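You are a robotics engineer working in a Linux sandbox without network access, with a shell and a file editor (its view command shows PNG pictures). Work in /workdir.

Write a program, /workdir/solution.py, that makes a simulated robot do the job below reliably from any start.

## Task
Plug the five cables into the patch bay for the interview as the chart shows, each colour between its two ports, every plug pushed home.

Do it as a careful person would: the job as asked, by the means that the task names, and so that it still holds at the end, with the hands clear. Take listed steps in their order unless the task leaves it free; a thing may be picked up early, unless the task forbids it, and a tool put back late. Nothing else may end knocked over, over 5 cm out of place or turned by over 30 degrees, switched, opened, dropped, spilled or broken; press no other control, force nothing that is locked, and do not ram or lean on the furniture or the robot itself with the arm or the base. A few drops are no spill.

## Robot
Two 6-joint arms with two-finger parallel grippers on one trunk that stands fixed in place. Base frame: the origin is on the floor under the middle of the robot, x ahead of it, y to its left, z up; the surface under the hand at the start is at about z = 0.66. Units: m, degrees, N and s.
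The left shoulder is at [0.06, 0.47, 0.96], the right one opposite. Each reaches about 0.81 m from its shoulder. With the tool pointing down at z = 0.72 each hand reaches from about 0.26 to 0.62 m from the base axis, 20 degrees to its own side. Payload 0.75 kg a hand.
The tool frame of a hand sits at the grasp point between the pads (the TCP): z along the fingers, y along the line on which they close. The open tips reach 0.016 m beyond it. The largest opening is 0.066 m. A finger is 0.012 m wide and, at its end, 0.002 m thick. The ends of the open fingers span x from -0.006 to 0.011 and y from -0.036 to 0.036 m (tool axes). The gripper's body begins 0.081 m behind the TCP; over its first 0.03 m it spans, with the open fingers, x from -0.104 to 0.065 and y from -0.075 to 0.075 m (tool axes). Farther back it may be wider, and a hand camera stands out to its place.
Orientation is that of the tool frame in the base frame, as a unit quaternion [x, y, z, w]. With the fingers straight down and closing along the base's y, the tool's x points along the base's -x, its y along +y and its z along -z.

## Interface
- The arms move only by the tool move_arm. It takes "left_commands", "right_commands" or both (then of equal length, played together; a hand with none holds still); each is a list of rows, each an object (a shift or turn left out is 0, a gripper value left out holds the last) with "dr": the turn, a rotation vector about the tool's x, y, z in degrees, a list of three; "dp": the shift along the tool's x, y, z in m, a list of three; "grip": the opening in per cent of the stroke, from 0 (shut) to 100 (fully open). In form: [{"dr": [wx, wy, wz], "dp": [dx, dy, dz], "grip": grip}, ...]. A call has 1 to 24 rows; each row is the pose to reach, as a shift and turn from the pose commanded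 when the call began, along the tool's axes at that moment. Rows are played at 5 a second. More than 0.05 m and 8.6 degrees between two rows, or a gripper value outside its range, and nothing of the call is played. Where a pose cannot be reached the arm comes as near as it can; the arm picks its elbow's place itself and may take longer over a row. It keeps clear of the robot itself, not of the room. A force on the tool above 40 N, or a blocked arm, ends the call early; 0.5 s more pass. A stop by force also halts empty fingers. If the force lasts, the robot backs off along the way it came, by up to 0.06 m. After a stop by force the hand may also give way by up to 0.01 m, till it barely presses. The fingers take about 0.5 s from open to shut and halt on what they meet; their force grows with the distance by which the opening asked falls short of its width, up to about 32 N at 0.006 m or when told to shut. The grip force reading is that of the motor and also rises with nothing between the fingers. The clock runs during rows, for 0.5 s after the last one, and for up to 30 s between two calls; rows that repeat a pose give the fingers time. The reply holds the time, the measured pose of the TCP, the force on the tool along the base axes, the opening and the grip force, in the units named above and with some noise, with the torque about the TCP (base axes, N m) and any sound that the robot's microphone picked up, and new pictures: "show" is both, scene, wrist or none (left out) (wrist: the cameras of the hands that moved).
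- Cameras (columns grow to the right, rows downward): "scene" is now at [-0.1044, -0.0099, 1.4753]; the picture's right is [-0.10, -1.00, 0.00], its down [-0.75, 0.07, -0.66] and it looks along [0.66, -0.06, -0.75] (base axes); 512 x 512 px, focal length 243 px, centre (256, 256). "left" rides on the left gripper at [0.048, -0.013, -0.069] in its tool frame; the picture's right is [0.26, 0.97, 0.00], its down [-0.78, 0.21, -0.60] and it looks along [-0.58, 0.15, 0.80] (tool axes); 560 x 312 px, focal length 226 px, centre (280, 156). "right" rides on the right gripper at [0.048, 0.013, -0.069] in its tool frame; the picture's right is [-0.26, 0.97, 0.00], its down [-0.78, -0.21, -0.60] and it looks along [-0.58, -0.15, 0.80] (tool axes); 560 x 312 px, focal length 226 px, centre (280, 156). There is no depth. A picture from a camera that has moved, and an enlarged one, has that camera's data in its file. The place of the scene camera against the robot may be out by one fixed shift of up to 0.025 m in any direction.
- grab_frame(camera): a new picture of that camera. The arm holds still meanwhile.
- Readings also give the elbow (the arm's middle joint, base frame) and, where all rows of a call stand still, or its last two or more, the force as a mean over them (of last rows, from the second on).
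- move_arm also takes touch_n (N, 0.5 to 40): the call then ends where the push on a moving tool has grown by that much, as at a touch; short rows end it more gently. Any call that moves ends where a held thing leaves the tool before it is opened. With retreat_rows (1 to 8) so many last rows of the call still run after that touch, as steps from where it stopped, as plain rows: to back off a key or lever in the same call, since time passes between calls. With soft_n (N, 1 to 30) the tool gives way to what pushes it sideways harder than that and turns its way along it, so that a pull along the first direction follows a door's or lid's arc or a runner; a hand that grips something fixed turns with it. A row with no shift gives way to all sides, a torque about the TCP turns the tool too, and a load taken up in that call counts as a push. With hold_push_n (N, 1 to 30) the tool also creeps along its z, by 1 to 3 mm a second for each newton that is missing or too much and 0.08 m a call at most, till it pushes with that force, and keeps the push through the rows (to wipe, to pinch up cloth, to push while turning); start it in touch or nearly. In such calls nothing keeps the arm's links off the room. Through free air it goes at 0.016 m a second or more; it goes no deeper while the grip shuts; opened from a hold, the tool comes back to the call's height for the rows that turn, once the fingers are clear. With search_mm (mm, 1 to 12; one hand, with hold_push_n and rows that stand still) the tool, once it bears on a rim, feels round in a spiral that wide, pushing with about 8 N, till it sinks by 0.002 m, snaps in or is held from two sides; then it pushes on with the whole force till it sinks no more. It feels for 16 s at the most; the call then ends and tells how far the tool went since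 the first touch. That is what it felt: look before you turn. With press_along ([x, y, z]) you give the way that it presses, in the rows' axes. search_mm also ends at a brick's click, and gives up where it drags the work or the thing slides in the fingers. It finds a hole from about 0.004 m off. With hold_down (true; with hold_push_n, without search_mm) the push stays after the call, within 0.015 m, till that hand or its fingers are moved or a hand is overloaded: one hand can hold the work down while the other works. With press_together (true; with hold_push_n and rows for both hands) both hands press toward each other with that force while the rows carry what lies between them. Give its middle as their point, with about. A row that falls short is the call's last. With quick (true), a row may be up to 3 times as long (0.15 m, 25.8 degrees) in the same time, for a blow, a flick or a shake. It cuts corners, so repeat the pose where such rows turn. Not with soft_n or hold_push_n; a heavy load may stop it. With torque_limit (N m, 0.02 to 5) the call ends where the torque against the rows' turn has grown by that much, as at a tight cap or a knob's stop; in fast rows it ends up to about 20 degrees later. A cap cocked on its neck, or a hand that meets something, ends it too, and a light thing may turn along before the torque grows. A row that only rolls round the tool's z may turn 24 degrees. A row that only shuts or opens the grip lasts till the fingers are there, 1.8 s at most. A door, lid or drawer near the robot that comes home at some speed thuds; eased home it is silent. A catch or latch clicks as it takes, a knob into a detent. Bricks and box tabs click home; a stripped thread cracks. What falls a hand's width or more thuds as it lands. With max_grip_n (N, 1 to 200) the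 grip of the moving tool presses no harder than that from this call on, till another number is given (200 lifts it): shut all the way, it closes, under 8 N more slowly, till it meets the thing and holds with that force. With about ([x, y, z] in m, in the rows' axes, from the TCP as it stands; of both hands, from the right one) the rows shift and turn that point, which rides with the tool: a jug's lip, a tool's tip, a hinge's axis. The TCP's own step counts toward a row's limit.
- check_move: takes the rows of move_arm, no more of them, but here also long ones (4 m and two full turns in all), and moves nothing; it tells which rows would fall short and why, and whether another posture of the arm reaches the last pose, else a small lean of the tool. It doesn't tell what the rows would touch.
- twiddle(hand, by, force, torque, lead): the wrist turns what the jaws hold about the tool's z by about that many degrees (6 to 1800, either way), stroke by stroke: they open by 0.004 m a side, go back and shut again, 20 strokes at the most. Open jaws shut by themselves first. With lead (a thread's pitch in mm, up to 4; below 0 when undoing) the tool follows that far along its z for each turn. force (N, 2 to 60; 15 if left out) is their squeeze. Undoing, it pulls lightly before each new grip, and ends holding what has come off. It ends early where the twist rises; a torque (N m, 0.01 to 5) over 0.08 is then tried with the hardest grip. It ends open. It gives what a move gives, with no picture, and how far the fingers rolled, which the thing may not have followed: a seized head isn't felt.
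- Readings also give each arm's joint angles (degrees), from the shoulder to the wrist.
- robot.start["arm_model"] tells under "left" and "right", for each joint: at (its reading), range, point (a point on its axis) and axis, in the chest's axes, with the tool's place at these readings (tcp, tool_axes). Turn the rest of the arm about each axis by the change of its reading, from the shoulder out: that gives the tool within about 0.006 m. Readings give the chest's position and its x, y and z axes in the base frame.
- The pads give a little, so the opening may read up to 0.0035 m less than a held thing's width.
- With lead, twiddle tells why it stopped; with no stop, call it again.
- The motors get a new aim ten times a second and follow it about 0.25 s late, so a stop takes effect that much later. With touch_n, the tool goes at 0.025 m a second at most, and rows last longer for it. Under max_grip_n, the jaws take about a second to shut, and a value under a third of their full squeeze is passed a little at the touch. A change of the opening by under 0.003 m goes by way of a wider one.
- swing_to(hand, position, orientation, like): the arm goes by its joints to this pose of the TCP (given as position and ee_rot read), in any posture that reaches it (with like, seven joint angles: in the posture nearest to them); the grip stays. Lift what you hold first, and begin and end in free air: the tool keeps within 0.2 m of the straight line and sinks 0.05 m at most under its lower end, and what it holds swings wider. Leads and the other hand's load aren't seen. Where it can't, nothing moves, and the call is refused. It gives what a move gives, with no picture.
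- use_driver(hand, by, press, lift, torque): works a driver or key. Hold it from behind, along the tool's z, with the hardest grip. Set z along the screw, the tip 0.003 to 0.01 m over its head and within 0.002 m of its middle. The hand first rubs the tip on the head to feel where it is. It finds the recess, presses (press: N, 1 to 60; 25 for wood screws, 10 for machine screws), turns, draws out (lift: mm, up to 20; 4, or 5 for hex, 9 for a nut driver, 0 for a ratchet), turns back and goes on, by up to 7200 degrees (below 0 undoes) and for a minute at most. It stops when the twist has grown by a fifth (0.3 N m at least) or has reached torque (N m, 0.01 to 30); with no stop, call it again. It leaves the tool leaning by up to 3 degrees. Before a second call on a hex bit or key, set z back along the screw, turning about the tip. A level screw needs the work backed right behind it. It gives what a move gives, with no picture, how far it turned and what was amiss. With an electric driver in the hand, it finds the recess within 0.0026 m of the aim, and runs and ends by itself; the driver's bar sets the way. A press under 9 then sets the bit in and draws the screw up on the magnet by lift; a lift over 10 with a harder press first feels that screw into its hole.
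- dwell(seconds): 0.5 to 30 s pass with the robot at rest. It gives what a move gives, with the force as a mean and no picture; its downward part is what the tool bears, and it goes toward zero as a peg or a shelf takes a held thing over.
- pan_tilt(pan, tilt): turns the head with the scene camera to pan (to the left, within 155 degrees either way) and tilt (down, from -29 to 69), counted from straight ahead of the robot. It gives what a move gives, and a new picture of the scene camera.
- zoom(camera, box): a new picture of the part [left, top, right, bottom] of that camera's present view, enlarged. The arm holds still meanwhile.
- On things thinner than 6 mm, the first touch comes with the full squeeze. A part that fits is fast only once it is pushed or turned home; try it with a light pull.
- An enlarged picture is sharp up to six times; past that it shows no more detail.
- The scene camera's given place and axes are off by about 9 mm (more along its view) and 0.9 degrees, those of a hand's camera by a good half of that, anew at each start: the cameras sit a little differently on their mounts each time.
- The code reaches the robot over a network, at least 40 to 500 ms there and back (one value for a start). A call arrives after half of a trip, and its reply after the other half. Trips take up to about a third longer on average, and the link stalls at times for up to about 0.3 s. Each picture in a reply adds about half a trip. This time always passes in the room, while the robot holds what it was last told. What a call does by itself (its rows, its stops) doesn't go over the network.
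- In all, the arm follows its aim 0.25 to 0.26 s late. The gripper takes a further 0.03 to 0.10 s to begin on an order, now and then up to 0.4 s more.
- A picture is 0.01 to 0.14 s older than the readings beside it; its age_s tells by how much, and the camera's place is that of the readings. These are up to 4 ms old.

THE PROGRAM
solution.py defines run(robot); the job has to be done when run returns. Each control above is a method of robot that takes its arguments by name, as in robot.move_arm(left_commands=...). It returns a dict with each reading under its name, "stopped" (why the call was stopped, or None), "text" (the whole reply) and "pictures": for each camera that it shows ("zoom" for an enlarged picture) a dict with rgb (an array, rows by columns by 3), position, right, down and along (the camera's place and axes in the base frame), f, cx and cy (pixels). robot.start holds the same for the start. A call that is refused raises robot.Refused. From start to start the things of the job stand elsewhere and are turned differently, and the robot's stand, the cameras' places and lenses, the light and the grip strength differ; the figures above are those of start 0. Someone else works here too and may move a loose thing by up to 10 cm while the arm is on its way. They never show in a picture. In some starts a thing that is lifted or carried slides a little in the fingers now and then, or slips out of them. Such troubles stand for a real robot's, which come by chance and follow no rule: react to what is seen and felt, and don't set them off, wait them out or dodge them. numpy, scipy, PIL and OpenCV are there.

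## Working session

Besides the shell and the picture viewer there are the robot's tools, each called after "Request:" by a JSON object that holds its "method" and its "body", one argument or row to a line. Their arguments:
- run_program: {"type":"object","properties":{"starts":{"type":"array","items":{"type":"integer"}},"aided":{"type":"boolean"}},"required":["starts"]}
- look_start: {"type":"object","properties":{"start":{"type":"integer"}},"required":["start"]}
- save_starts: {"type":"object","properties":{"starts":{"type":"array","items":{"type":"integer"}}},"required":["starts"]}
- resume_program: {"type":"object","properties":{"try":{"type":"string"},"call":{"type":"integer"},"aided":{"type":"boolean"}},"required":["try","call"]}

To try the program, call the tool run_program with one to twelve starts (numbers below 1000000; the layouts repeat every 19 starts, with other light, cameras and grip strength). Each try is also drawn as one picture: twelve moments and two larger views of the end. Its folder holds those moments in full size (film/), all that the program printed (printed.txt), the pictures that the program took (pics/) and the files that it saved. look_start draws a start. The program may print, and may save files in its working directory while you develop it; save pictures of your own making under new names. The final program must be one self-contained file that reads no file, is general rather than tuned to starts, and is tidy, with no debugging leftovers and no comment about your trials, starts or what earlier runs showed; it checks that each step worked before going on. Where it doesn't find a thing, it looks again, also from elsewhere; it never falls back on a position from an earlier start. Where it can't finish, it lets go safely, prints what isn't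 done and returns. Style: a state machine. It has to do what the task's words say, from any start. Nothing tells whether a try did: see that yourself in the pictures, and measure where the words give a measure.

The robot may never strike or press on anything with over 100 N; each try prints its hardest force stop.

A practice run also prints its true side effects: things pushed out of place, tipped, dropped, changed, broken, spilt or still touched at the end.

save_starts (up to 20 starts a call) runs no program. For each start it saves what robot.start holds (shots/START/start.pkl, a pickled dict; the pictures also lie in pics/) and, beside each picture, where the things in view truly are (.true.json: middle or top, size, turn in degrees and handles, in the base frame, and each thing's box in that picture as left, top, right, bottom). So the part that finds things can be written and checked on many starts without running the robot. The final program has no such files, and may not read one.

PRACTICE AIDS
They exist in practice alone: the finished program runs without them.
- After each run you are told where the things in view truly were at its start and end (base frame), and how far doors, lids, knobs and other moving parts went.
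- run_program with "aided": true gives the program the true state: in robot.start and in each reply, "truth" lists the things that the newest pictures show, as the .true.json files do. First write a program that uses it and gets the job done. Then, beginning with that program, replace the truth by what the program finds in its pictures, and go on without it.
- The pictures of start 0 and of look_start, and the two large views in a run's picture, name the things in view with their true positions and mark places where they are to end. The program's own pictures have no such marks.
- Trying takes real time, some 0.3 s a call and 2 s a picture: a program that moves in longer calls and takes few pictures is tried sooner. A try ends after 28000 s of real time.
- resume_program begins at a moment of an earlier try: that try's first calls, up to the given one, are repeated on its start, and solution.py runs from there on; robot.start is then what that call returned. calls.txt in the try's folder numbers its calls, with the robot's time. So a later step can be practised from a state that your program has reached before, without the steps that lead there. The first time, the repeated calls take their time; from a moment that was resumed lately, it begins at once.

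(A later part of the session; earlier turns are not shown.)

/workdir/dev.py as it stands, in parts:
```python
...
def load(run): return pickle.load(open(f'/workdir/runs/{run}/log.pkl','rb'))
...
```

```bash
cd /workdir; python t26.py 022_start6 2 4 12 15
```

```text
right yellow 9
 #145 F0 [1.1 1.6 0.3] [-1.7 -2.7  1.5] true [0. 0. 0.] z 1 tilt -1 yaw -5.0 
 #146 F0 [ 5.2 -0.3 -0.2] [-1.4 -1.8  1.7] true [ 4. -2.  0.] z 1 tilt -1 yaw -5.0 
 #147 F0 [ 7.2 -0.7 -0.4] [-2.8 -1.5  0.8] true [ 6. -1.  0.] z 1 tilt -1 yaw -6.0 
 #148 F0 [10.  -0.6 -0.7] [-4.5 -4.5  2.7] true [ 9. -1. -1.] z 0 tilt -1 yaw -6.0 
 #149 F0 [11.  -0.2 -1.3] [-4.4 -3.3  3.2] true [10. -1. -1.] z 0 tilt 0 yaw -1.0 
 #150 F1 [11.8 -0.5 -2.4] [-6.1 -1.8  0.1] true [11. -1. -1.] z 0 tilt 0 yaw 1.0 w
 #151 F3 [15.1 -0.4 -0.5] [-5.7 -1.2  0.4] true [14. -2.  0.] z 1 tilt -2 yaw -18.0 
 #152 F4 [15.6 -0.4  0.1] [-8.4 -2.5 -0.2] true [15. -1.  0.] z 1 tilt -2 yaw -32.0 
 #153 F6 [17.5 -0.4 -0.3] [-11.4  -4.5   1.8] true [16. -1.  0.] z 1 tilt -2 yaw -33.0 w
 #154 F6 [17.4 -0.2 -0.7] [-12.4  -5.6   4.2] true [16. -1.  0.] z 1 tilt -2 yaw -30.0 
 #155 F8 [18.5 -0.1 -1.2] [-13.4  -3.3   0.3] true [17. -1.  0.] z 1 tilt -1 yaw -23.0 w
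 #156 F8 [18.6  0.1 -1.4] [-14.7  -4.6   0.3] true [17. -1. -1.] z 0 tilt -1 yaw -24.0 
 #157 F10 [19.9 -0.1 -1.3] [-17.6  -5.2   0.9] true [19. -1. -1.] z 0 tilt -1 yaw -25.0 w
 #158 F10 [20.   0.  -1.4] [-17.9  -6.1   1.9] true [19. -1. -1.] z 0 tilt -1 yaw -23.0 
 #159 F12 [23.9 -0.  -1. ] [-14.8  -3.4   0.4] true [23. -2.  0.] z 1 tilt -1 yaw -36.0 w
 #160 F12 [25.5 -0.1 -1.2] [-13.8  -2.4   0.5] true [24. -2.  0.] z 1 tilt -1 yaw -31.0 
 #161 F12 [26.1  0.1 -1.5] [-16.7  -3.7   1. ] true [25. -2.  0.] z 1 tilt -1 yaw -34.0 
 #162 F14 [36.6 -5.7 -0. ] [-8.2 -1.5 -5.4] true [36. -7.  0.] z 1 tilt -3 yaw -57.0 w
left blue 4
 #229 F0 [ 0.8  1.7 -1.1] [-2.3  4.1  1.8] true [0. 0. 0.] z -2 tilt 1 yaw 3.0 
 #230 F0 [ 1.1  0.2 -1.8] [-3.7  5.9  2.8] true [ 0. -1.  0.] z -2 tilt 1 yaw 2.0 
 #231 F1 [ 1.4 -0.3 -1.3] [-5.   4.6  2.9] true [ 1. -2.  0.] z -2 tilt 1 yaw 2.0 
 #232 F3 [5.2 0.2 0.5] [ 0.2 -6.  -4.5] true [ 5. -1.  1.] z -1 tilt 2 yaw 2.0 w
 #233 F3 [10.6  0.2  0.3] [-4.2  4.6  2.2] true [10. -1.  1.] z -1 tilt 1 yaw 2.0 w
 #234 F3 [11.6 -0.2  0.2] [-8.5  9.   6. ] true [11. -1.  1.] z -1 tilt 1 yaw 3.0 
 #235 F3 [11.8 -0.3  0.2] [-8.5  8.5  4.9] true [11. -1.  1.] z -1 tilt 1 yaw 3.0 
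 #236 F3 [11.9 -0.4  0.1] [-6.5  1.8  4.6] true [11. -1.  1.] z -1 tilt 2 yaw 3.0 
 #237 F3 [12.  -0.4 -0. ] [-6.9  0.   5. ] true [11. -1.  1.] z -1 tilt 2 yaw 3.0 
 #238 F4 [12.4 -0.3 -0.2] [-9.3  9.   4.7] true [12. -1.  1.] z -1 tilt 2 yaw 3.0 
 #239 F6 [15.7 -0.2  0.2] [-5.9 -0.6  0.9] true [15. -1.  1.] z -1 tilt 2 yaw 3.0 w
 #240 F6 [16.  -0.1  0.3] [-8.2  2.4  2.5] true [15. -1.  1.] z -1 tilt 2 yaw 3.0 
 #241 F8 [17.2 -0.2  0.2] [-12.4   5.4   4.1] true [16. -1.  1.] z -1 tilt 2 yaw 3.0 w
 #242 F8 [17.3 -0.2  0.2] [-12.8   2.7   3.9] true [16. -1.  1.] z -1 tilt 2 yaw 3.0 
 #243 F10 [18.  -0.2  0.1] [-17.5   9.2   5.2] true [17. -1.  1.] z -1 tilt 2 yaw 3.0 w
 #244 F12 [19.1  0.2  0.2] [-19.4   9.    5.8] true [18. -1.  1.] z -1 tilt 2 yaw 3.0 w
 #245 F12 [19.2  0.2  0.2] [-17.1   6.4   4.4] true [18. -1.  1.] z -1 tilt 2 yaw 3.0 
 #246 F14 [19.7  0.   0.1] [-19.4   3.    5.2] true [19. -1.  1.] z -1 tilt 2 yaw 3.0 w
 #247 F16 [19.8 -0.7  0.4] [-0.9  0.4  1.8] true [19. -1.  1.] z -1 tilt 2 yaw 3.0 w
right purple 10
 #671 F0 [ 0.   1.3 -1.1] [-1.3 -1.5  2.4] true [0. 0. 0.] z 1 tilt -3 yaw 6.0 
 #672 F0 [3.7 0.4 0.1] [-2.3 -1.2  1.3] true [ 4. -1.  1.] z 2 tilt -2 yaw 6.0 
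 #673 F0 [ 6.5  0.4 -0.4] [-2.3 -1.   2.2] true [7. 0. 0.] z 1 tilt -2 yaw 5.0 
 #674 F0 [ 9.6 -0.1 -0.6] [-2.2 -1.3  1.6] true [10.  0.  0.] z 1 tilt -2 yaw 5.0 
 #675 F0 [10.7  0.  -0.4] [-5.5 -3.2  4.9] true [11.  0.  0.] z 1 tilt -2 yaw 5.0 
 #676 F1 [12.2  0.5 -0.7] [-7.8 -2.9  4.2] true [12.  0.  0.] z 1 tilt -3 yaw 5.0 
 #677 F1 [12.7  0.5 -0.9] [-9.  -4.4  5.3] true [13.  0.  0.] z 1 tilt -3 yaw 5.0 
 #678 F3 [16.2  0.6 -1. ] [-5.8 -2.  -0.5] true [17.  1.  0.] z 1 tilt -2 yaw 5.0 
 #679 F4 [17.2  0.8 -0.7] [-9.3 -1.7  1. ] true [17.  1.  0.] z 1 tilt -2 yaw 5.0 
 #680 F4 [17.4  0.8 -0.9] [-8.6 -1.9  1.8] true [18.  1.  0.] z 1 tilt -2 yaw 5.0 
 #681 F6 [18.8  1.  -1.3] [-11.3  -1.9   2.7] true [19.  1.  0.] z 1 tilt -2 yaw 5.0 w
 #682 F6 [18.8  1.2 -1.5] [-11.9  -2.9   2.9] true [19.  1.  0.] z 1 tilt -2 yaw 5.0 
 #683 F8 [19.9  0.7 -0.8] [-12.8  -3.6  -2.5] true [20.  1.  0.] z 1 tilt -2 yaw 4.0 w
 #684 F8 [20.   0.7 -0.9] [-13.3  -3.3  -0.9] true [20.  1.  0.] z 1 tilt -2 yaw 5.0 
 #685 F10 [22.8  0.  -0.7] [-13.5  -1.2  -0.9] true [23.  0.  0.] z 1 tilt -3 yaw 5.0 w
 #686 F10 [24.6 -0.6 -0.6] [-13.   -2.8  -3.3] true [25. -1.  0.] z 1 tilt -3 yaw 5.0 
 #687 F10 [26.2 -1.3 -0.5] [-13.8  -3.6  -3.2] true [26. -1.  0.] z 1 tilt -2 yaw 6.0 
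 #688 F10 [28.4 -2.2 -0.1] [-12.4  -3.3  -6. ] true [29. -2.  0.] z 1 tilt -3 yaw 6.0 
 #689 F10 [31.4 -3.1 -0.3] [-11.5  -3.   -6.5] true [31. -3.  0.] z 1 tilt -3 yaw 6.0 
 #690 F10 [34.1 -3.9 -0.5] [-15.9  -6.2  -2.5] true [34. -3.  0.] z 1 tilt -3 yaw 6.0 
right purple 1
 #787 F0 [-0.5  0.1 -1.8] [-2.1 -5.3  1.9] true [0. 0. 0.] z -1 tilt 0 yaw 8.0 
 #788 F0 [ 1.9 -0.8 -1.7] [-2.3 -4.5  1.7] true [3. 0. 0.] z -1 tilt 0 yaw 8.0 
 #789 F0 [ 3.2 -0.6 -0.8] [-2.9 -5.4  1.9] true [4. 0. 0.] z -1 tilt 0 yaw 9.0 
 #790 F0 [ 4.  -0.5 -0.8] [-2.6 -6.5  4. ] true [5. 0. 0.] z -1 tilt 0 yaw 8.0 
 #791 F1 [ 6.4 -0.7 -0.4] [-2.5 -4.3  1.5] true [7. 0. 1.] z 0 tilt 0 yaw 8.0 
 #792 F1 [ 8.  -0.5 -0.2] [-2.8 -4.1  1.5] true [9. 0. 1.] z 0 tilt 0 yaw 8.0 
 #793 F1 [10.7 -0.6 -0.4] [-2.9 -4.6  1.6] true [11.  1.  1.] z 0 tilt 0 yaw 8.0 
 #794 F1 [12.7 -0.5 -0.1] [-5.1 -8.   3.4] true [13.  1.  1.] z 0 tilt 0 yaw 8.0 
 #795 F1 [14.9 -0.5 -0.3] [-4.9 -8.2  3.1] true [15.  2.  1.] z 0 tilt 0 yaw 8.0 
 #796 F1 [17.8 -0.6 -0.3] [-4.8 -8.4  3.9] true [18.  2.  1.] z 0 tilt 0 yaw 8.0 
 #797 F4 [19.3 -0.3 -0.2] [-5.5 -4.8  2.2] true [19.  2.  1.] z 0 tilt 0 yaw 8.0 w
 #798 F4 [19.6 -0.3 -0.2] [-7.1 -7.9  3. ] true [20.  2.  1.] z 0 tilt 0 yaw 8.0 
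 #799 F6 [20.8 -0.3 -0. ] [-7.  -4.6  3.4] true [21.  2.  1.] z 0 tilt 0 yaw 8.0 w
 #800 F6 [20.8 -0.2 -0. ] [-9.9 -5.7  1.5] true [21.  3.  1.] z 0 tilt 0 yaw 8.0 
 #801 F8 [21.6 -0.3 -0.2] [-11.3  -8.7   1. ] true [21.  3.  1.] z 0 tilt 0 yaw 8.0 w
 #802 F10 [22.7  0.  -0.1] [-9.5 -2.5 -1.1] true [23.  3.  1.] z 0 tilt 0 yaw 8.0 w
 #803 F10 [24.2  0.  -0.1] [-11.2  -7.3   0.1] true [24.  3.  1.] z 0 tilt 0 yaw 8.0 
 #804 F10 [25.6 -0.2 -0.1] [-12.1  -5.4  -0.1] true [25.  3.  1.] z 0 tilt 0 yaw 8.0 
 #805 F10 [26.1 -0.1 -0. ] [-12.1  -7.    0.1] true [26.  3.  1.] z 0 tilt 0 yaw 8.0 
 #806 F12 [29.4 -0.1  1.1] [-12.4  -4.3   0.1] true [29.  4.  1.] z 0 tilt -1 yaw 9.0 w
 #807 F12 [29.7  0.1  0.9] [-15.4  -8.9  -0.6] true [29.  4.  2.] z 1 tilt -1 yaw 10.0 
 #808 F14 [32.7  0.8  1.1] [-14.4  -5.4  -1.9] true [32.  5.  2.] z 1 tilt -2 yaw 10.0 w
```

```bash
cd /workdir; grep -n -i -e snap -e click runs/022_start6/printed.txt | cut -c1-150; python - <<'E'
from dev import *
L=load('022_start6')
tr=[e['r']['truth'] for e in L if 'r' in e and e['r'].get('truth')][-1]
for t in tr: print({k:v for k,v in t.items() if k!='box'})
E
ls runs/022_start6; cat src/e6.py
```

```text
85:94 #71 l push 12 [28.6 0.9 1.8] [-14.3 3.5 -0.6] snap
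215:258 #187 r push 6 [28.7 0.8 0.6] [-13.2 -4.2 2.4] snap
327:391 #276 l push 12 [26.8 -0.4 -0.4] [-13.1 -3.5 4.0] snap
423:503 #357 r push 12 [30.1 -0.0 -0.3] [-17.9 -3.6 0.7] snap
499:591 #416 l push 14 [30.8 0.7 1.7] [-17.0 3.2 2.0] snap
636:744 #524 r push 10 [30.4 1.0 1.3] [-13.6 -5.5 4.5] snap
711:823 #578 r push 14 [34.6 -1.3 0.9] [-12.5 -0.4 -6.5] snap
789:913 #636 r push 10 [31.1 0.8 0.8] [-13.0 -6.3 -2.3] snap
1077:1209 #839 l push 8 [30.4 0.2 0.0] [-12.5 3.4 1.5] snap
{'name': 'red patch cable', 'centre': [0.322, -0.081, 0.686], 'corners': [[0.231, -0.047, 0.686], [0.228, -0.066, 0.667], [0.429, -0.136, 0.705], [0.42, -0.065, 0.705]], 'top_z': 0.705}
{'name': 'red jack plug', 'centre': [0.453, -0.06, 0.705], 'size': [0.014, 0.014, 0.07], 'yaw': -82.0, 'tilt': 90, 'foot_top_z': [0.696, 0.714]}
{'name': 'red jack plug', 'centre': [0.462, -0.131, 0.705], 'size': [0.014, 0.014, 0.07], 'yaw': -83.0, 'tilt': 90, 'foot_top_z': [0.695, 0.715]}
{'name': 'blue patch cable', 'centre': [0.317, -0.082, 0.681], 'corners': [[0.414, -0.03, 0.705], [0.22, -0.08, 0.677], [0.222, -0.101, 0.666], [0.425, -0.1, 0.705]], 'top_z': 0.705}
{'name': 'blue jack plug', 'centre': [0.446, -0.025, 0.705], 'size': [0.014, 0.014, 0.07], 'yaw': -82.0, 'tilt': 90, 'foot_top_z': [0.698, 0.712]}
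{'name': 'blue jack plug', 'centre': [0.457, -0.096, 0.705], 'size': [0.014, 0.014, 0.07], 'yaw': -82.0, 'tilt': 90, 'foot_top_z': [0.695, 0.715]}
{'name': 'yellow patch cable', 'centre': [0.355, -0.106, 0.681], 'corners': [[0.41, 0.006, 0.705], [0.277, -0.091, 0.675], [0.409, -0.205, 0.698], [0.438, -0.207, 0.705]], 'top_z': 0.705}
{'name': 'yellow jack plug', 'centre': [0.442, 0.011, 0.705], 'size': [0.014, 0.014, 0.07], 'yaw': -82.0, 'tilt': 90, 'foot_top_z': [0.698, 0.712]}
{'name': 'yellow jack plug', 'centre': [0.471, -0.203, 0.705], 'size': [0.014, 0.014, 0.07], 'yaw': -86.0, 'tilt': 90, 'foot_top_z': [0.697, 0.712]}
{'name': 'green patch cable', 'centre': [0.342, -0.076, 0.694], 'corners': [[0.406, 0.042, 0.705], [0.263, -0.08, 0.687], [0.27, -0.099, 0.676], [0.433, -0.172, 0.705]], 'top_z': 0.705}
{'name': 'green jack plug', 'centre': [0.438, 0.047, 0.705], 'size': [0.014, 0.014, 0.07], 'yaw': -84.0, 'tilt': 90, 'foot_top_z': [0.697, 0.713]}
{'name': 'green jack plug', 'centre': [0.466, -0.167, 0.705], 'size': [0.014, 0.014, 0.07], 'yaw': -83.0, 'tilt': 90, 'foot_top_z': [0.698, 0.712]}
{'name': 'purple patch cable', 'centre': [0.367, -0.09, 0.697], 'corners': [[0.401, 0.078, 0.705], [0.378, 0.067, 0.703], [0.418, -0.239, 0.704], [0.444, -0.243, 0.704]], 'top_z': 0.705}
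{'name': 'purple jack plug', 'centre': [0.434, 0.082, 0.705], 'size': [0.014, 0.014, 0.07], 'yaw': -82.0, 'tilt': 90, 'foot_top_z': [0.695, 0.715]}
{'name': 'purple jack plug', 'centre': [0.476, -0.238, 0.705], 'size': [0.014, 0.014, 0.07], 'yaw': -83.0, 'tilt': 91, 'foot_top_z': [0.697, 0.713]}
{'name': 'narrow cable tray', 'centre': [0.447, -0.474, 0.666], 'size': [0.17, 0.33, 0.012], 'yaw': -85.0, 'tilt': 0, 'foot_top_z': [0.66, 0.672]}
calls.txt
film
film.png
log.pkl
pics
printed.txt
solution.py
import re
def trace(*a,**k): pass
def run(robot):
    room=Room(); h=Hand(robot,'right',room); l=Hand(robot,'left',room); l.park()
    h.travel(np.array([0.38,-0.1,0.86]),attitude(0,0,10))
    for y in (0.05,-0.15,-0.4):
      for z in (0.68,0.74,0.8,0.86,0.92):
        out=[]
        for lean,roll in ((-20,0),(0,0),(15,0),(32,0),(40,0),(5,80)):
            R=attitude(0,roll,lean); xs=0.36-0.01*np.arange(24)
            rows=[{"dp":(h.aim_axes.T@(np.array([x,y,z])-h.aim)).tolist(),"dr":np.degrees(rotvec(h.aim_axes.T@R)).tolist()} for x in xs]
            t=robot.check_move(right_commands=rows)['text']
            if y==0.05 and z==0.8 and lean==32: print(t[:900])
            m=re.search(r"row (\d+)[^;)]*body",t); m2=re.search(r"rows? (\d+)",t)
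            out.append('%.2f'%xs[int(m.group(1))-1] if m else ('(%.2f)'%xs[int(m2.group(1))-1] if m2 else '-'))
        print(y,z,out)
```

```bash
cd /workdir; python - <<'E'
from dev import *
L=load('022_start6')
for e in L:
    if 'r' in e and e['r'].get('heard'): print(e['n'],e['call'],e['r']['heard'])
E
awk '$1>=1000 && $1<=1085' runs/022_start6/printed.txt | grep -e push -e gap -e trim -e gripped | cut -c1-150; awk '$1>=1200' runs/022_start6/printed.txt | grep -e push -e gap -e '===' -e 'scene bay' | cut -c1-150
```

```text
71 move_arm snap
187 move_arm snap
276 move_arm snap
357 move_arm snap
416 move_arm snap
524 move_arm snap
578 move_arm snap
636 move_arm snap
721 move_arm snap
839 move_arm snap
1006 #697 - gap 3 yellow [1.5 0.3 -0.0] 78.43 1
1006 #697 - gap 9 yellow [1.4 -0.4 0.0] 74.61 1
1006 #697 - gap 4 blue [2.1 0.3 -0.0] 83.83 1
1006 #697 - gap 6 blue [0.927 -0.191 0.013] 83.64 1
1006 #697 - gap 5 red [0.993 -0.005 -0.004] 72.97 1
1006 #697 - gap 7 red [0.267 -0.532 0.010] 75.46 1
1006 #697 - gap 8 green [1.5 -0.2 0.0] 79.94 1
1006 #697 - gap 2 green [0.958 0.371 -0.006] 77.56 1
1006 #697 - gap 10 purple [10.6 -0.4 0.0] 79.98 1
1024 #711 r gripped 0.0135 [-5.4 -2.3 4.4] [0.671 -0.746 -0.737]
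1024 #712 r trim [-0.2 -0.0 0.0 -1.4 -0.1 0.9] [-0.087 -0.006 0.019 -0.693 -0.039 0.462] [-0.711 0.023]
1026 #713 r push 4 [19.8 0.9 -0.4] [-10.5 -4.2 5.6] 
1026 #713 r trim [-0.074 -0.017 0.054 -0.144 -0.043 0.077] [-0.123 -0.015 0.046 -0.765 -0.060 0.500] [-0.135 -0.331]
1029 #714 r push 6 [21.0 0.6 -1.0] [-12.8 -4.6 3.1] 
1029 #714 r trim [0.034 0.006 0.082 0.848 -0.182 -0.858] [-0.106 -0.012 0.087 -0.341 -0.151 0.071] [0.224 -0.530]
1030 #715 r push 6 [21.1 0.9 -1.0] [-14.9 -6.0 6.2] 
1030 #715 r trim [-0.027 -0.031 0.041 0.022 -0.027 -0.052] [-0.120 -0.027 0.107 -0.330 -0.165 0.045] [0.207 -0.393]
1032 #716 r push 8 [24.1 0.6 -0.5] [-9.3 -3.4 0.2] 
1032 #716 r trim [-0.000 0.000 0.000 -0.000 -0.000 0.000] [-0.120 -0.027 0.107 -0.330 -0.165 0.045] [0.291 -0.250]
1033 #717 r push 8 [25.8 0.3 -0.0] [-10.9 -2.3 -3.3] 
1033 #717 r trim [0.000 0.000 -0.000 0.000 -0.000 -0.000] [-0.120 -0.027 0.107 -0.330 -0.165 0.045] [0.307 -0.101]
1034 #718 r push 8 [26.3 0.3 -0.2] [-12.6 -4.2 -1.6] 
1034 #718 r trim [0.026 -0.002 0.005 0.323 0.016 -0.221] [-0.107 -0.028 0.110 -0.168 -0.157 -0.065] [0.449 -0.074]
1036 #719 r push 10 [30.6 -1.1 1.1] [-11.6 -4.3 -1.7] 
1036 #719 r trim [0.142 0.096 -0.112 0.457 0.043 -0.300] [-0.036 0.020 0.054 0.061 -0.135 -0.216] [0.391 0.283]
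1037 #720 r push 10 [32.4 -1.4 1.1] [-16.0 -5.9 0.1] 
1039 #721 r pushed 32.4 False | true mid [28.7 -0.4 0.0] yaw 7 tilt -1 bay [0.537 -0.068 0.704]
1048 #727 - gap 3 yellow [1.4 0.5 -0.0] 76.13 1
1048 #727 - gap 9 yellow [1.4 -0.2 0.0] 74.48 1
1048 #727 - gap 4 blue [2.0 0.3 -0.0] 84.31 1
1048 #727 - gap 6 blue [0.951 -0.279 0.006] 85.28 1
1048 #727 - gap 5 red [0.182 0.005 -0.034] 67.98 1
1048 #727 - gap 7 red [0.417 -0.555 0.019] 78.41 1
1048 #727 - gap 8 green [1.4 -0.3 0.0] 79.57 1
1048 #727 - gap 2 green [0.926 0.464 0.000] 74.02 1
1048 #727 - gap 10 purple [1.5 -0.0 -0.0] 77.25 1
1066 #741 r gripped 0.0135 [-4.8 -3.4 2.5] [0.205 -0.628 0.510]
1066 #742 r trim [-0.1 0.1 -0.2 -1.8 0.2 1.7] [-0.054 0.063 -0.091 -0.859 0.113 0.859] [-0.402 0.645]
1068 #743 r push 4 [29.2 0.6 1.2] [-11.3 -6.3 5.2] 
1068 #743 r trim [-0.065 0.084 0.019 0.061 -0.104 -0.121] [-0.086 0.104 -0.081 -0.829 0.061 0.799] [-0.321 0.162]
1070 #744 r push 4 [29.4 0.7 1.4] [-11.1 -4.8 5.5] 
1070 #744 r trim [-0.047 0.141 -0.010 0.220 -0.126 -0.267] [-0.110 0.175 -0.086 -0.719 -0.002 0.665] [-0.159 0.080]
1072 #745 r push 6 [30.5 0.4 0.9] [-13.9 -5.5 5.9] 
1072 #745 r trim [-0.006 0.100 -0.025 0.191 -0.075 -0.194] [-0.113 0.225 -0.099 -0.623 -0.039 0.568] [0.200 -0.120]
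1073 #746 r push 6 [30.6 0.4 0.7] [-17.8 -7.4 9.1] 
1073 #746 r trim [-0.006 0.082 -0.020 0.155 -0.064 -0.158] [-0.116 0.266 -0.109 -0.546 -0.071 0.489] [0.220 -0.229]
1075 #747 r push 8 [32.2 0.3 -0.0] [-20.5 -8.7 9.7] 
1077 #748 r pushed 32.24 False | true mid [29.7 -0.4 0.0] yaw 7 tilt 1 bay [0.538 -0.067 0.704]
1085 #754 - gap 3 yellow [1.3 0.5 -0.0] 76.26 1
1085 #754 - gap 9 yellow [1.5 -0.4 0.0] 76.92 1
1085 #754 - gap 4 blue [1.8 0.4 -0.0] 82.91 1
1085 #754 - gap 6 blue [0.945 -0.115 -0.007] 86.3 1
1085 #754 - gap 5 red [0.537 0.187 -0.036] 79.33 1
1085 #754 - gap 7 red [0.832 -0.478 0.023] 72.76 1
1085 #754 - gap 8 green [1.6 -0.3 0.0] 73.99 1
1085 #754 - gap 2 green [0.739 0.647 -0.015] 77.65 1
1085 #754 - gap 10 purple [0.904 -0.518 0.063] 76.01 1
1204 #837 l push 4 [28.5 0.4 -1.4] [-10.4 5.5 5.4] 
1207 #838 l push 6 [28.7 0.3 -1.1] [-11.7 4.4 3.6] 
1209 #839 l push 8 [30.4 0.2 0.0] [-12.5 3.4 1.5] snap
1212 #840 l pushed 30.39 True | true mid [29.1 -2.0 0.0] yaw 8 tilt 0 bay [0.539 -0.067 0.704]
1212 #840 - === release 
1217 #844 - === inspect 
1219 #846 - scene bay [0.466 -0.086 0.706] [0.0 0.9 8.1] 0.9332 207.2
1219 #846 - gap 3 yellow [1.6 0.5 -0.0] 76.5 1
1219 #846 - gap 9 yellow [1.0 -0.2 0.0] 74.49 1
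1219 #846 - gap 4 blue [2.2 0.4 -0.0] 85.32 1
1219 #846 - gap 6 blue [1.1 -0.1 0.0] 77.37 1
1219 #846 - gap 5 red [0.657 0.263 -0.019] 77.76 1
1219 #846 - gap 7 red [0.845 -0.449 0.034] 75.76 1
1219 #846 - gap 8 green [1.6 -0.1 0.0] 75.73 1
1219 #846 - gap 2 green [0.664 0.562 -0.020] 76.65 1
1219 #846 - gap 10 purple [1.3 -0.4 0.1] 73.97 1
1219 #846 - gap 1 purple [0.871 0.557 0.006] 74.47 1
1219 #846 - === choose 
1219 #846 - === grip_again 
1238 #862 r push 4 [30.6 0.3 0.5] [-17.0 -7.8 12.1] 
1240 #863 r push 6 [31.8 0.6 0.2] [-20.4 -8.5 8.1] 
1242 #864 r push 6 [32.1 0.5 0.2] [-17.9 -7.5 9.7] 
1243 #865 r pushed 32.09 False | true mid [28.7 0.6 0.0] yaw 7 tilt 1 bay [0.539 -0.067 0.704]
1243 #865 - === release 
1249 #869 - === inspect 
1252 #871 - scene bay [0.466 -0.086 0.706] [0.0 1.0 8.3] 0.9361 213
1252 #871 - gap 3 yellow [1.3 0.7 -0.0] 77.66 1
1252 #871 - gap 9 yellow [1.4 -0.3 0.0] 73.06 1
1252 #871 - gap 4 blue [2.3 0.3 -0.0] 84.4 1
1252 #871 - gap 6 blue [1.0 -0.0 -0.0] 82.87 1
1252 #871 - gap 5 red [0.321 0.230 -0.017] 74.43 1
1252 #871 - gap 7 red [0.657 -0.321 0.015] 78.53 1
1252 #871 - gap 8 green [1.7 -0.1 0.0] 75.4 1
1252 #871 - gap 2 green [1.2 0.7 -0.0] 75.07 1
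1252 #871 - gap 10 purple [0.978 -0.329 0.040] 75.1 1
1252 #871 - gap 1 purple [0.883 0.773 0.006] 74.57 1
1252 #871 - === choose 
1252 #871 - === finish 
```

```bash
cd /workdir; cat src/b_see.py
```

```text
# ---------------------------------------------------------------- pictures and edge fitting

FINGER_TIP, FINGER_HALF, FINGER_THICK = 0.016, 0.005, 0.002
FINGER_FLARE, FINGER_WEDGE, FINGER_SLOPE = 0.2, 0.42, 0.08
# Cross-sections of a finger's blade and knuckle: height along the tool, half width, inner and outer face.
FINGER_PARTS = (((0.016, 0.005, 0.0, 0.002), (-0.045, 0.0175, 0.005, 0.028)),
                ((-0.036, 0.015, 0.008, 0.038), (-0.050, 0.015, 0.008, 0.055)))


class View:
    """A picture with its camera."""

    def __init__(self, picture, shift=0.0, hand=None):
        self.rgb = np.asarray(picture["rgb"], np.float32)[..., :3]
        self.origin = np.array(picture["position"], float) + shift
        self.hand = hand
        axes = np.array([picture["right"], picture["down"], picture["along"]], float).T
        self.axes = Rotation.from_matrix(axes).as_matrix()
        self.f = float(picture["f"])
        self.centre = np.array([picture["cx"], picture["cy"]], float) - 0.5
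        self.size = np.array(self.rgb.shape[1::-1])
        self.hsv = cv2.split(cv2.cvtColor(cv2.GaussianBlur(self.rgb, (0, 0), 0.7), cv2.COLOR_RGB2HSV))

    def local(self, points):
        return (points - self.origin) @ self.axes

    def project(self, points):
        local = self.local(points)
        return self.centre + self.f * local[..., :2] / np.maximum(local[..., 2:], 1e-3)

    def ray(self, pixels):
        flat = (np.asarray(pixels, float) - self.centre) / self.f
        return unit(np.concatenate([flat, np.ones_like(flat[..., :1])], axis=-1) @ self.axes.T)

    def on_level(self, pixels, height):
        ray = self.ray(pixels)
        return self.origin + ray * (height - self.origin[2]) / np.minimum(ray[..., 2:], -1e-3)

    def holds(self, pixels, margin=0.0):
        return np.all((pixels >= margin) & (pixels <= self.size - 1 - margin), axis=-1)

    def box_round(self, point, times):
        """The part of the picture round the point that a zoom enlarges so many times."""
        half = self.size / 2 / times
        middle = np.clip(self.project(point), half, self.size - half)
        return [int(edge) for edge in np.r_[middle - half, middle + half]]

    def scale(self, points):
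        """Pixels to a metre at the points."""
        return self.f / np.maximum(self.local(points)[..., 2], 0.03)

    def finger_mask(self, sides=(-1, 1), margin=0.001):
        """Where the fingers of the camera's own hand cover the picture."""
        mask = np.zeros(self.rgb.shape[:2], np.uint8)
        if self.hand is not None:
            p, R, width = self.hand
            for side in sides:
                for part in FINGER_PARTS:
                    corners = [(x * half, side * (width / 2 + y), z)
                               for z, half, inner, outer in part for x in (-1, 1) for y in (inner, outer)]
                    pixels = self.project(np.array(corners) @ R.T + p)
                    cv2.fillConvexPoly(mask, cv2.convexHull(np.rint(pixels).astype(np.int32)), 1)
        grow = 2 * int(round(margin * self.f / 0.09)) + 1
        return cv2.dilate(mask, cv2.getStructuringElement(cv2.MORPH_ELLIPSE, (grow, grow))) > 0

    def shows(self, points, covered):
        """Which points lie in the picture and outside the mask."""
        pixels = self.project(points)
        column, row = np.clip(np.rint(pixels), 0, self.size - 1).astype(int).T
        return self.holds(pixels, 2) & (self.local(points)[:, 2] > 0.02) & ~covered[row, column]


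def sample(image, pixels):
    pixels = np.asarray(pixels, np.float32)
    return cv2.remap(image, pixels[..., 0], pixels[..., 1], cv2.INTER_LINEAR, borderMode=cv2.BORDER_REPLICATE)


def find_edges(image, pixels, normals, reach):
    """Along each normal: the offset, in pixels, of the best edge, and its steepness.

    In a grey image an edge is a fall in brightness, in a colour image any change.
    """
    steps = np.arange(-np.ceil(reach) - 1.5, np.ceil(reach) + 1.6, 0.5)
    line = pixels[:, None] + steps[:, None] * normals[:, None]
    across = normals[:, None, ::-1] * [1, -1]
    left, middle, right = (sample(image, line + side * across) for side in (-1.0, 0.0, 1.0))
    profile = (left + middle + right) / 3
    fall, skew = profile[:, :-2] - profile[:, 2:], (left - right)[:, 1:-1]
    if image.ndim == 3:
        fall, skew = np.linalg.norm(fall, axis=2), np.linalg.norm(skew, axis=2)
    fall, steps = fall - 0.5 * np.abs(skew), steps[1:-1]
    peaks = (fall[:, 1:-1] >= fall[:, :-2]) & (fall[:, 1:-1] >= fall[:, 2:])
    best = 1 + np.argmax(peaks * fall[:, 1:-1] * np.exp(-(steps[1:-1] / reach) ** 2), axis=1)
    rows = np.arange(len(pixels))
    before, peak, after = (fall[rows, best + k] for k in (-1, 0, 1))
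    fine = 0.25 * (before - after) / np.minimum(before - 2 * peak + after, -1e-6)
    return steps[best] + np.clip(fine, -0.25, 0.25), peak * peaks[rows, best - 1]


class Fit:
    """A model's pose, how well it is known (covariance), and how well each point of its outline met an edge."""

    def __init__(self, p, R, doubt, met=np.zeros(1)):
        self.p, self.R, self.doubt, self.met = p, R, doubt, met

    @classmethod
    def guess(cls, p, R, shift, twist, axes=np.eye(3)):
        """A pose that may be off by shift (m) and twist (degrees) along the axes."""
        spread = np.kron(np.eye(2), axes) * np.r_[np.ones(3) * shift, np.ones(3) * np.radians(twist)]
        return cls(np.asarray(p, float), R, spread @ spread.T)

    def scatter(self, count):
        """This pose and others that are as likely."""
        steps = np.random.default_rng(0).multivariate_normal(np.zeros(6), self.doubt, count - 1)
        return [self] + [Fit(self.p + step[:3], rotmat(step[3:]) @ self.R, self.doubt) for step in steps]


def fit_edges(view, image, outline, prior, reaches, contrast, start=None):
    """Moves a rigid model till its outline lies on the picture's edges.

    outline(p, R) gives points on the edges, their tangents, and directions toward the darker side.
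    """
    p, R = (start or prior).p, (start or prior).R
    known = np.linalg.inv(prior.doubt)
    for reach in reaches:
        points, tangents, outward = outline(p, R)
        if len(points) < 8:
            return Fit(prior.p, prior.R, prior.doubt)
        pixels = view.project(points)
        along = unit(view.project(points + 1e-4 * tangents) - pixels + 1e-12)
        normals = along[:, ::-1] * [1, -1]
        normals *= np.where(np.sum(normals * (view.project(points + 1e-4 * outward) - pixels), 1) < 0, -1, 1)[:, None]
        offsets, steepness = find_edges(image, pixels, normals, reach)
        local = view.local(points)
        local[:, 2] = np.maximum(local[:, 2], 0.02)
        strong = view.holds(pixels, 2) * np.clip(2 * steepness / contrast - 1, 0, 1)
        slope = np.c_[normals, -np.sum(normals * local[:, :2], 1) / local[:, 2]] * view.f / local[:, 2:]
        slope = slope @ view.axes.T
        J = np.c_[slope, np.cross(points - p, slope)]
        drift = np.r_[p - prior.p, rotvec(R @ prior.R.T)]
        step = np.zeros(6)
        for width in (reach, 0.6 * reach, 0.4 * reach):
            met = strong * np.clip(1 - ((offsets - J @ step) / max(width, 1.5)) ** 2, 0, 1) ** 2
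            scaled = J * (met / (0.5 * reach) ** 2)[:, None]
            information = scaled.T @ J + known
            step = np.linalg.solve(information, scaled.T @ offsets - known @ drift)
        p, R = p + step[:3], rotmat(step[3:]) @ R
    return Fit(p, R, np.linalg.inv(information), met)


def rigid(points, tangents, outward):
    return lambda p, R: (points @ R.T + p, tangents @ R.T, outward @ R.T)


def fit_fingertips(view):
    """How far the camera sits from where the view has it (tool axes), and how well the fingertips fit."""
    p, R, width = view.hand
    parts = []
    for side in (-1, 1):
        corner = np.array([FINGER_HALF, side * width / 2, FINGER_TIP])
        for start, way, length, bright in (
                (corner, -X, 2 * FINGER_HALF, Z - 0.3 * side * Y),
                (corner + side * FINGER_THICK * Y, unit(np.array([FINGER_FLARE, side * FINGER_WEDGE, -1])), 0.02, X),
                (corner - 2 * FINGER_HALF * X, unit(np.array([-FINGER_FLARE, side * FINGER_SLOPE, -1])), 0.02, -side * Y)):
            parts += [(start + way * k, way, -bright) for k in np.arange(0.001, length - 0.0005, 0.001)]
    outline = rigid(*(np.array(column) for column in zip(*parts)))
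    image = np.log(view.rgb.max(2) + 20)
    prior = Fit.guess(p, R, 0.007, 0.01)
    fits = [fit_edges(view, image, outline, prior, (20, 12, 8, 5, 3, 2, 1.5), 0.15, start) for start in prior.scatter(8)]
    best = max(fits, key=lambda fit: fit.met.mean())
    return R.T @ (p - best.p), best.met.mean()


# ---------------------------------------------------------------- the patch bay

# The bay's frame lies amid the row of ports, x into the bay, z up.
PORT_COUNT, PORT_PITCH, PORT_HEIGHT = 12, 0.036, 0.045
RING_RADIUS, HOLE_RADIUS = 0.00875, 0.00375
BAY_WIDTH, BAY_DEPTH, BAY_TOP = 0.46, 0.16, 0.043
STRIP_END, STRIP_GAP, STRIP_LOW, STRIP_HIGH = 0.2163, 0.001, 0.0102, 0.038
DESK = 0.66


def port_place(index):
    return Y * PORT_PITCH * ((PORT_COUNT - 1) / 2 - index)


def bay_edges():
    """Points, tangents and dark sides of the rings and the label strips."""
    parts = []

    def straight(a, b, dark, spacing):
        a, b = np.array(a, float), np.array(b, float)
        count = int(norm(b - a) / spacing)
        parts.extend((a + (b - a) * (k + 0.5) / count, unit(b - a), dark) for k in range(count))

    for index in range(PORT_COUNT):
        for radius, count, sign in ((RING_RADIUS, 24, 1), (HOLE_RADIUS, 8, -1)):
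            for angle in np.arange(count) * 2 * np.pi / count:
                spoke = np.array([0, np.cos(angle), np.sin(angle)])
                parts.append((port_place(index) + radius * spoke, np.cross(X, spoke), sign * spoke))
    straight((0, -STRIP_END, STRIP_LOW), (0, STRIP_END, STRIP_LOW), -Z, 0.004)
    straight((0, -STRIP_END, STRIP_HIGH), (0, STRIP_END, STRIP_HIGH), Z, 0.004)
    for side in (-1, 1):
        straight((0, side * STRIP_END, STRIP_LOW), (0, side * STRIP_END, STRIP_HIGH), side * Y, 0.002)
        straight((0, side * STRIP_GAP, STRIP_LOW), (0, side * STRIP_GAP, STRIP_HIGH), -side * Y, 0.002)
    return [np.array(column) for column in zip(*parts)]


BAY_EDGES = bay_edges()


def bay_image(view):
    return np.sqrt(view.rgb.min(2) + 5)


def bay_outline(view, covered, pivot, filled):
    """The bay's edges about the pivot, less the rings of the filled ports and what the mask hides."""
    bare = np.ones(len(BAY_EDGES[0]), bool)
    for index in filled:
        bare &= np.linalg.norm(BAY_EDGES[0] - port_place(index), axis=1) > RING_RADIUS + 1e-4

    def outline(p, R):
        points, tangents, outward = rigid(BAY_EDGES[0] - pivot, *BAY_EDGES[1:])(p, R)
        free = bare & view.shows(points, covered)
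        return points[free], tangents[free], outward[free]
    return outline


def bay_score(view, covered, pivot, fit):
    """Edges that are met count for a fit; those missed, and label strips of the wrong colour, against it."""
    strips = np.array([(0, y, z) for y in np.arange(-0.213, 0.214, 0.002) for z in (0.0125, 0.036)])
    points = (strips - pivot) @ fit.R.T + fit.p
    free, wrong = view.shows(points, covered), 0
    if free.any():
        blueness = np.log(sample(view.rgb + 10, view.project(points[free])[None])[0]) @ [-1, 0, 1]
        cream, blue = np.percentile(blueness, (5, 95))
        if blue - cream > 0.2:
            wrong = np.sum((blueness > (cream + blue) / 2) != (strips[free, 1] < 0))
    return fit.met.sum() - 0.5 * (1 - fit.met).sum() - wrong


def likely_bays(view, prior, covered, pivot, count):
    """Those of many poses like the prior that put the label strips on bright pixels and the case on dark ones."""
    along = np.linspace(-0.2, 0.2, 21)
    bands = ((0, 0.013, 1), (0, 0.035, 1), (0.012, BAY_TOP, 1), (0, -0.014, -1), (0, -0.024, -1), (0.045, BAY_TOP, -1))
    points = np.array([(x, y, z) for x, z, _ in bands for y in along]) - pivot
    signs = np.repeat([sign for _, _, sign in bands], len(along))
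    light = bay_image(view)
    light = np.clip((light - (light[~covered].min() + light.max()) / 2) / (0.15 * np.ptp(light)), -1, 1) * ~covered
    steps = np.random.default_rng(0).multivariate_normal(np.zeros(6), prior.doubt, 8000)
    axes = rotmat(steps[:, 3:]) @ prior.R
    pixels = view.project(prior.p + steps[:, None, :3] + points @ axes.transpose(0, 2, 1))
    scores = (sample(cv2.GaussianBlur(light, (0, 0), 2.5), pixels) * view.holds(pixels)) @ signs
    return [prior] + [Fit(prior.p + steps[k, :3], axes[k], prior.doubt) for k in np.argsort(-scores)[:count]]


def search_bay(view, prior, covered, filled, tries, reaches, pivot=np.zeros(3)):
    """The bay near the prior, which gives the place of the pivot, a point of the bay's frame.

    The row of ports repeats, so shifts by whole ports are tried too; margin tells how much better the best one fits.
    """
    image, outline = bay_image(view), bay_outline(view, covered, pivot, filled)
    best = max((fit_edges(view, image, outline, prior, reaches, 0.8, start)
                for start in likely_bays(view, prior, covered, pivot, tries)), key=lambda fit: fit.met.sum())
    shifted = []
    for ports in range(-4, 5):
        start = Fit(best.p + ports * PORT_PITCH * best.R[:, 1], best.R, prior.doubt)
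        shifted.append(fit_edges(view, image, outline, start, reaches[-3:], 0.8))
    scores = [bay_score(view, covered, pivot, fit) for fit in shifted]
    best = shifted[np.argmax(scores)]
    best.p, best.margin = best.p - best.R @ pivot, max(scores) - sorted(scores)[-2]
    return best


def spot_bay(view):
    """Rough poses of the bay on the desk: where a bright strip lies over a dark band, between dark ends."""
    along = np.linspace(-0.2, 0.2, 15)
    bright = [(0, y, z) for y in along for z in (0.015, 0.033)]
    dark = [(x, y, z) for y in along for x, z in ((0, -0.015), (0.075, BAY_TOP), (0.145, BAY_TOP))]
    ends = [(x, side * 0.222, BAY_TOP) for side in (-1, 1) for x in (0.04, 0.07, 0.1, 0.13, 0.15)]
    image = np.sqrt(cv2.GaussianBlur(view.rgb.max(2), (0, 0), 1.5))
    places = np.stack(np.meshgrid(np.arange(0.30, 0.66, 0.004), np.arange(-0.3, 0.3, 0.008), DESK + PORT_HEIGHT), -1)
    places, found = places.reshape(-1, 3), []
    for yaw in np.arange(-24, 25, 2):
        R = turn(Z, yaw)
        level = lambda points: sample(image, view.project(places[:, None] + np.array(points) @ R.T)).mean(1)
        score = 2 * level(bright) - 1.5 * level(dark) - 0.5 * level(ends)
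        found.append((score.max(), places[score.argmax()], R))
    return max(found, key=lambda entry: entry[0])[1:]


# ---------------------------------------------------------------- plugs

# A plug's frame lies amid its barrel, x toward the tip.
BARREL_RADIUS, BARREL_END, PIN_RADIUS, PIN_END, PIN_TIP = 0.00745, 0.0141, 0.00315, 0.0438, 0.045
SEATED, FILL = 0.015, 0.72
RELIEF = ((-0.016, 0.005), (-0.019, 0.0047), (-0.022, 0.0043), (-0.025, 0.004))
# For each colour: its hue, how far that may stray, and a mix of red, green and blue in which it stands out.
COLOURS = {"red": (0, 14, (1, -2, 1)), "yellow": (49, 11, (-1, 2, -1)), "green": (125, 35, (-1, 2, -1)),
           "blue": (220, 20, (-1.4, 0, 1.4)), "purple": (272, 22, (1, -2, 1))}


def frame_along(axis):
    side = unit(np.cross(Z + 0.01 * Y, axis))
    return np.column_stack([axis, side, np.cross(axis, side)])


def cylinder_outline(eye, radius, first, last, count):
    """Points, tangents and outer sides of the outline of a cylinder along x, seen from eye."""
    toward = unit(eye * [0, 1, 1] + 1e-9)
    aside = np.cross(X, toward)
    graze = np.arccos(np.clip(radius / (eye @ toward + 1e-9), 0, 1))
    spokes = lambda angles: np.outer(np.cos(angles), toward) + np.outer(np.sin(angles), aside)
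    parts = []
    for side, end in ((-1, first), (1, last)):
        spoke = spokes(np.full(count, side * graze))
        stations = np.linspace(first + 0.0015, last - 0.0015, count)[:, None] * X
        parts.append((stations + radius * spoke, np.tile(X, (count, 1)), spoke))
        facing = side * (eye[0] - end) > 0
        spoke = spokes(np.linspace(graze, 2 * np.pi - graze, count) if facing else np.linspace(-graze, graze, count))
        parts.append((end * X + radius * spoke, np.cross(X, spoke), spoke + side * X))
    return [np.vstack(column) for column in zip(*parts)]


def plug_outline(view, covered, with_pin):
    """The outline of a plug, less what the plug itself or the mask hides."""
    def outline(p, R):
        eye = (view.origin - p) @ R
        parts = [cylinder_outline(eye, BARREL_RADIUS, -BARREL_END, BARREL_END, 24)]
        discs = list(RELIEF)
        if with_pin:
            pin = cylinder_outline(eye, PIN_RADIUS, BARREL_END, PIN_END, 16)
            parts.append([column[pin[0][:, 0] > BARREL_END + 0.001] for column in pin])
            discs.append((BARREL_END - 1e-5, BARREL_RADIUS + 0.0004))
        points, tangents, outward = (np.vstack(column) for column in zip(*parts))
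        free = view.shows(points @ R.T + p, covered)
        for station, radius in discs:
            share = (station - eye[0]) / (points[:, 0] - eye[0] + 1e-9)
            passing = np.linalg.norm((eye + share[:, None] * (points - eye))[:, 1:], axis=1)
            free &= ~((share > 0) & (share < 0.99) & (passing < radius))
        return points[free] @ R.T + p, tangents[free] @ R.T, outward[free] @ R.T
    return outline


def plug_mask(view, centre, axis):
    """Where a plug covers the picture."""
    mask, R = np.zeros(view.rgb.shape[:2], np.uint8), frame_along(axis)
    for radius, first, last in ((BARREL_RADIUS + 0.0006, -0.025, BARREL_END), (PIN_RADIUS + 0.0006, 0.0, PIN_END)):
        points = cylinder_outline((view.origin - centre) @ R, radius, first, last, 12)[0]
        cv2.fillConvexPoly(mask, cv2.convexHull(np.rint(view.project(points @ R.T + centre)).astype(np.int32)), 1)
    return mask > 0


def colour_image(view, colour):
    return view.rgb @ np.array(COLOURS[colour][2], np.float32)


def colour_mask(view, colour):
    hue, saturation, value = view.hsv
    middle, stray, _ = COLOURS[colour]
    least = 0.45 if colour in ("red", "yellow") else 0.25
    return (np.abs((hue - middle + 180) % 360 - 180) < stray) & (saturation > least) & (value > 30)


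def bridged_mask(view, colour, scale):
    """The pixels of that colour, and those of other cables where they cross it."""
    painted = colour_mask(view, colour)
    others = ndimage.binary_dilation(np.any([colour_mask(view, other) for other in COLOURS if other != colour], axis=0), iterations=2)
    size = 2 * int(0.005 * scale) + 1
    closed = cv2.morphologyEx(painted.astype(np.uint8), cv2.MORPH_CLOSE, cv2.getStructuringElement(cv2.MORPH_ELLIPSE, (size, size)))
    return painted | (others & (closed > 0))


def barrel_fill(view, painted, fit, covered):
    """The share of the barrel's picture that has the plug's colour."""
    axis = fit.R[:, 0]
    across = unit(np.cross(axis, fit.p - view.origin))
    points = np.array([fit.p + x * axis + y * across for x in np.linspace(-0.009, 0.012, 8) for y in np.linspace(-0.0052, 0.0052, 5)])
    points = points[view.shows(points, covered)]
    return sample(painted.astype(np.float32), view.project(points[None])).mean() if len(points) > 12 else 0.0


def fit_plug(view, colour, prior, covered, tries):
    """The plug of that colour, close by and near the prior pose: first by its colour, then by all its edges."""
    scale = view.scale(prior.p)
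    reaches = np.maximum(2.0, scale * np.array([4, 3, 2, 1.5, 1, 0.6]) / 1000)
    image, outline = cv2.GaussianBlur(colour_image(view, colour), (0, 0), 1), plug_outline(view, covered, False)
    fits = [fit_edges(view, image, outline, prior, reaches, 5, start) for start in prior.scatter(tries)]
    rough = max(fits, key=lambda fit: fit.met.sum() * min(0.3, norm(np.cross(fit.R[:, 0], unit(fit.p - view.origin)))))
    reaches = np.maximum(1.5, scale * np.array([1, 0.8, 0.6, 0.4, 0.3]) / 1000)
    fine = fit_edges(view, np.sqrt(view.rgb + 5), plug_outline(view, covered, True), prior, reaches, 0.6, rough)
    fine.coloured, fine.fill = rough.met.sum(), barrel_fill(view, bridged_mask(view, colour, scale), fine, covered)
    return fine


def point_to_tip(view, mask, fit):
    """Turns the fit round if its tip lies at the end with the black sleeve and the cable, which the mask shows."""
    def rear_signs(axis):
        def patch(image, stations, radius):
            offsets = [k * radius * fit.R[:, 1] for k in (-1, 0, 1)]
            return sample(image, view.project(fit.p + np.array(stations)[:, None, None] * axis + offsets))
        sleeve = np.log(patch(view.hsv[2], (0.018, 0.02, 0.022, 0.024), 0.0012) + 10).mean(1).min()
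        return 1.5 * patch(mask, (0.029, 0.033, 0.037, 0.041), 0.0025).max(1).mean() - sleeve

    fit.sureness = rear_signs(-fit.R[:, 0]) - rear_signs(fit.R[:, 0])
    if fit.sureness < 0:
        fit.R, fit.sureness = frame_along(-fit.R[:, 0]), -fit.sureness
    return fit


def resting_places(view, pixels, bay):
    """Where the middle of a plug would lie that shows at these pixels: on the desk, a tray or the bay's top."""
    high = view.on_level(pixels, bay.p[2] + BAY_TOP + BARREL_RADIUS)
    local = (high - bay.p) @ bay.R
    on_top = (np.abs(local[..., 0] - BAY_DEPTH / 2) < BAY_DEPTH / 2) & (np.abs(local[..., 1]) < BAY_WIDTH / 2)
    return np.where(on_top[..., None], high, view.on_level(pixels, DESK + 0.011))


def spot_plugs(view, colour, covered, bay):
    """The plugs of that colour that lie about."""
    places = resting_places(view, np.stack(np.meshgrid(np.arange(view.size[0]), np.arange(view.size[1])), -1), bay)
    scale = view.scale(places)
    on_desk = (np.abs(places[..., 0] - 0.42) < 0.3) & (np.abs(places[..., 1]) < 0.72) & ~covered
    if not np.any(on_desk & colour_mask(view, colour)):
        return []
    painted = bridged_mask(view, colour, np.median(scale[on_desk & colour_mask(view, colour)]))
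    thickness = ndimage.distance_transform_edt(painted & on_desk) / scale
    thickness *= (thickness * scale > 1.9) & (ndimage.uniform_filter(view.hsv[1], 5) > 0.37)
    image, outline, fits = colour_image(view, colour), plug_outline(view, covered, False), []
    cable = colour_mask(view, colour).astype(np.float32)
    while thickness.max() > 0.0042:
        seed = np.unravel_index(thickness.argmax(), thickness.shape)
        thickness[np.linalg.norm(places - places[seed], axis=2) < 0.008] = 0
        reaches = np.maximum(2.0, scale[seed] * np.array([6, 4, 3, 2, 1.5, 1]) / 1000)
        for yaw in range(0, 180, 20):
            prior = Fit.guess(places[seed], turn(Z, yaw), (0.008, 0.008, 0.006), (1, 5, 20), turn(Z, yaw))
            fit = fit_edges(view, image, outline, prior, reaches, 12)
            if fit.met.sum() > 33:
                fits.append(point_to_tip(view, cable, fit))
    found = []
    for fit in sorted(fits, key=lambda fit: -fit.met.sum() - 10 * fit.sureness):
        if fit.sureness > 1.15 and barrel_fill(view, painted, fit, covered) > FILL:
            found.append(fit)
            painted &= ~plug_mask(view, fit.p, fit.R[:, 0])
    return found


def spot_cable(view, colour):
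    """Places on the desk where the cable of that colour runs straight, each with its direction either way."""
    places = view.on_level(np.argwhere(colour_mask(view, colour) & ~view.finger_mask())[:, ::-1], DESK + 0.008)
    places = places[(np.abs(places[:, 0] - 0.42) < 0.25) & (np.abs(places[:, 1]) < 0.72)]
    found, left = [], np.ones(len(places), bool)
    while left.any():
        gaps = np.linalg.norm(places - places[left.argmax()], axis=1)
        left &= gaps > 0.01
        near = places[gaps < 0.015]
        _, spread, ways = np.linalg.svd(near - near.mean(0), full_matrices=False)
        if len(near) > 15 and spread[1] < 0.35 * spread[0]:
            found += [Fit(near.mean(0), frame_along(sign * ways[0]), None) for sign in (1, -1)]
    return found


def spot_offered(view, colour, guess, covered):
    """The plug that the other hand holds out some way from the guess, or None; its width tells how far it is."""
    thickness = ndimage.distance_transform_edt(colour_mask(view, colour) & ~covered)
    labels, count = ndimage.label(thickness > 0.6 * BARREL_RADIUS * view.scale(guess.p))
    found = []
    for label in range(1, count + 1):
        ray = view.ray(ndimage.center_of_mass(thickness ** 4, labels, label)[::-1])
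        distance = view.f * BARREL_RADIUS / thickness[labels == label].max() / (ray @ view.axes[:, 2])
        prior = Fit.guess(view.origin + distance * ray, guess.R, (0.08 * distance, 0.003, 0.003), 8, frame_along(ray))
        fit = fit_plug(view, colour, prior, covered, 30)
        trace(None, "offered", (fit.p - guess.p) * 1000, np.degrees(fit.R[:, 0] - guess.R[:, 0]), fit.coloured, fit.fill)
        if fit.coloured > 30 and fit.fill > FILL and norm(fit.p - guess.p) < 0.07:
            found.append(fit)
    return min(found, key=lambda fit: norm(fit.p - guess.p), default=None)


def plug_gap(view, bay, index, colour):
    """How far the plug of that colour stands out of the port, or None if there is none."""
    axis, covered = bay.R[:, 0], view.finger_mask()
    seat = bay.p + bay.R @ port_place(index) - SEATED * axis
    image, outline = colour_image(view, colour), plug_outline(view, covered, False)
    priors = [Fit.guess(seat - gap * axis, bay.R, (0.004, 0.0006, 0.0003), (0.5, 1, 1.5), bay.R) for gap in np.arange(0, 0.025, 0.004)]
    fit = max((fit_edges(view, image, outline, prior, (4, 3, 2, 1.5), 12) for prior in priors), key=lambda fit: fit.met.sum())
    fill = barrel_fill(view, colour_mask(view, colour), fit, covered)
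    trace(None, "gap", index, colour, (seat - fit.p) @ bay.R * 1000, fit.met.sum(), fill)
    return (seat - fit.p) @ axis if fit.met.sum() > 25 and fill > 0.5 else None


def wood_mask(view):
    hue, saturation, value = view.hsv
    return ndimage.binary_opening((hue > 15) & (hue < 38) & (saturation > 0.33) & (value > 40), np.ones((3, 3)))


def find_wall(view, bay):
    """How far ahead the wall stands: where the wooden desk top ends beside the bay."""
    places = view.on_level(np.argwhere(wood_mask(view))[:, ::-1], DESK)
    aside = np.abs(places[:, 1] - bay.p[1])
    places = places[(aside > BAY_WIDTH / 2 + 0.03) & (np.abs(places[:, 1]) < 0.55) & (places[:, 0] < 0.85)]
    bands = np.rint(places[:, 1] / 0.04)
    ends = [places[bands == band, 0].max() for band in np.unique(bands)]
    return max(np.median(ends) if ends else 0.0, bay.p[0] + BAY_DEPTH)
```

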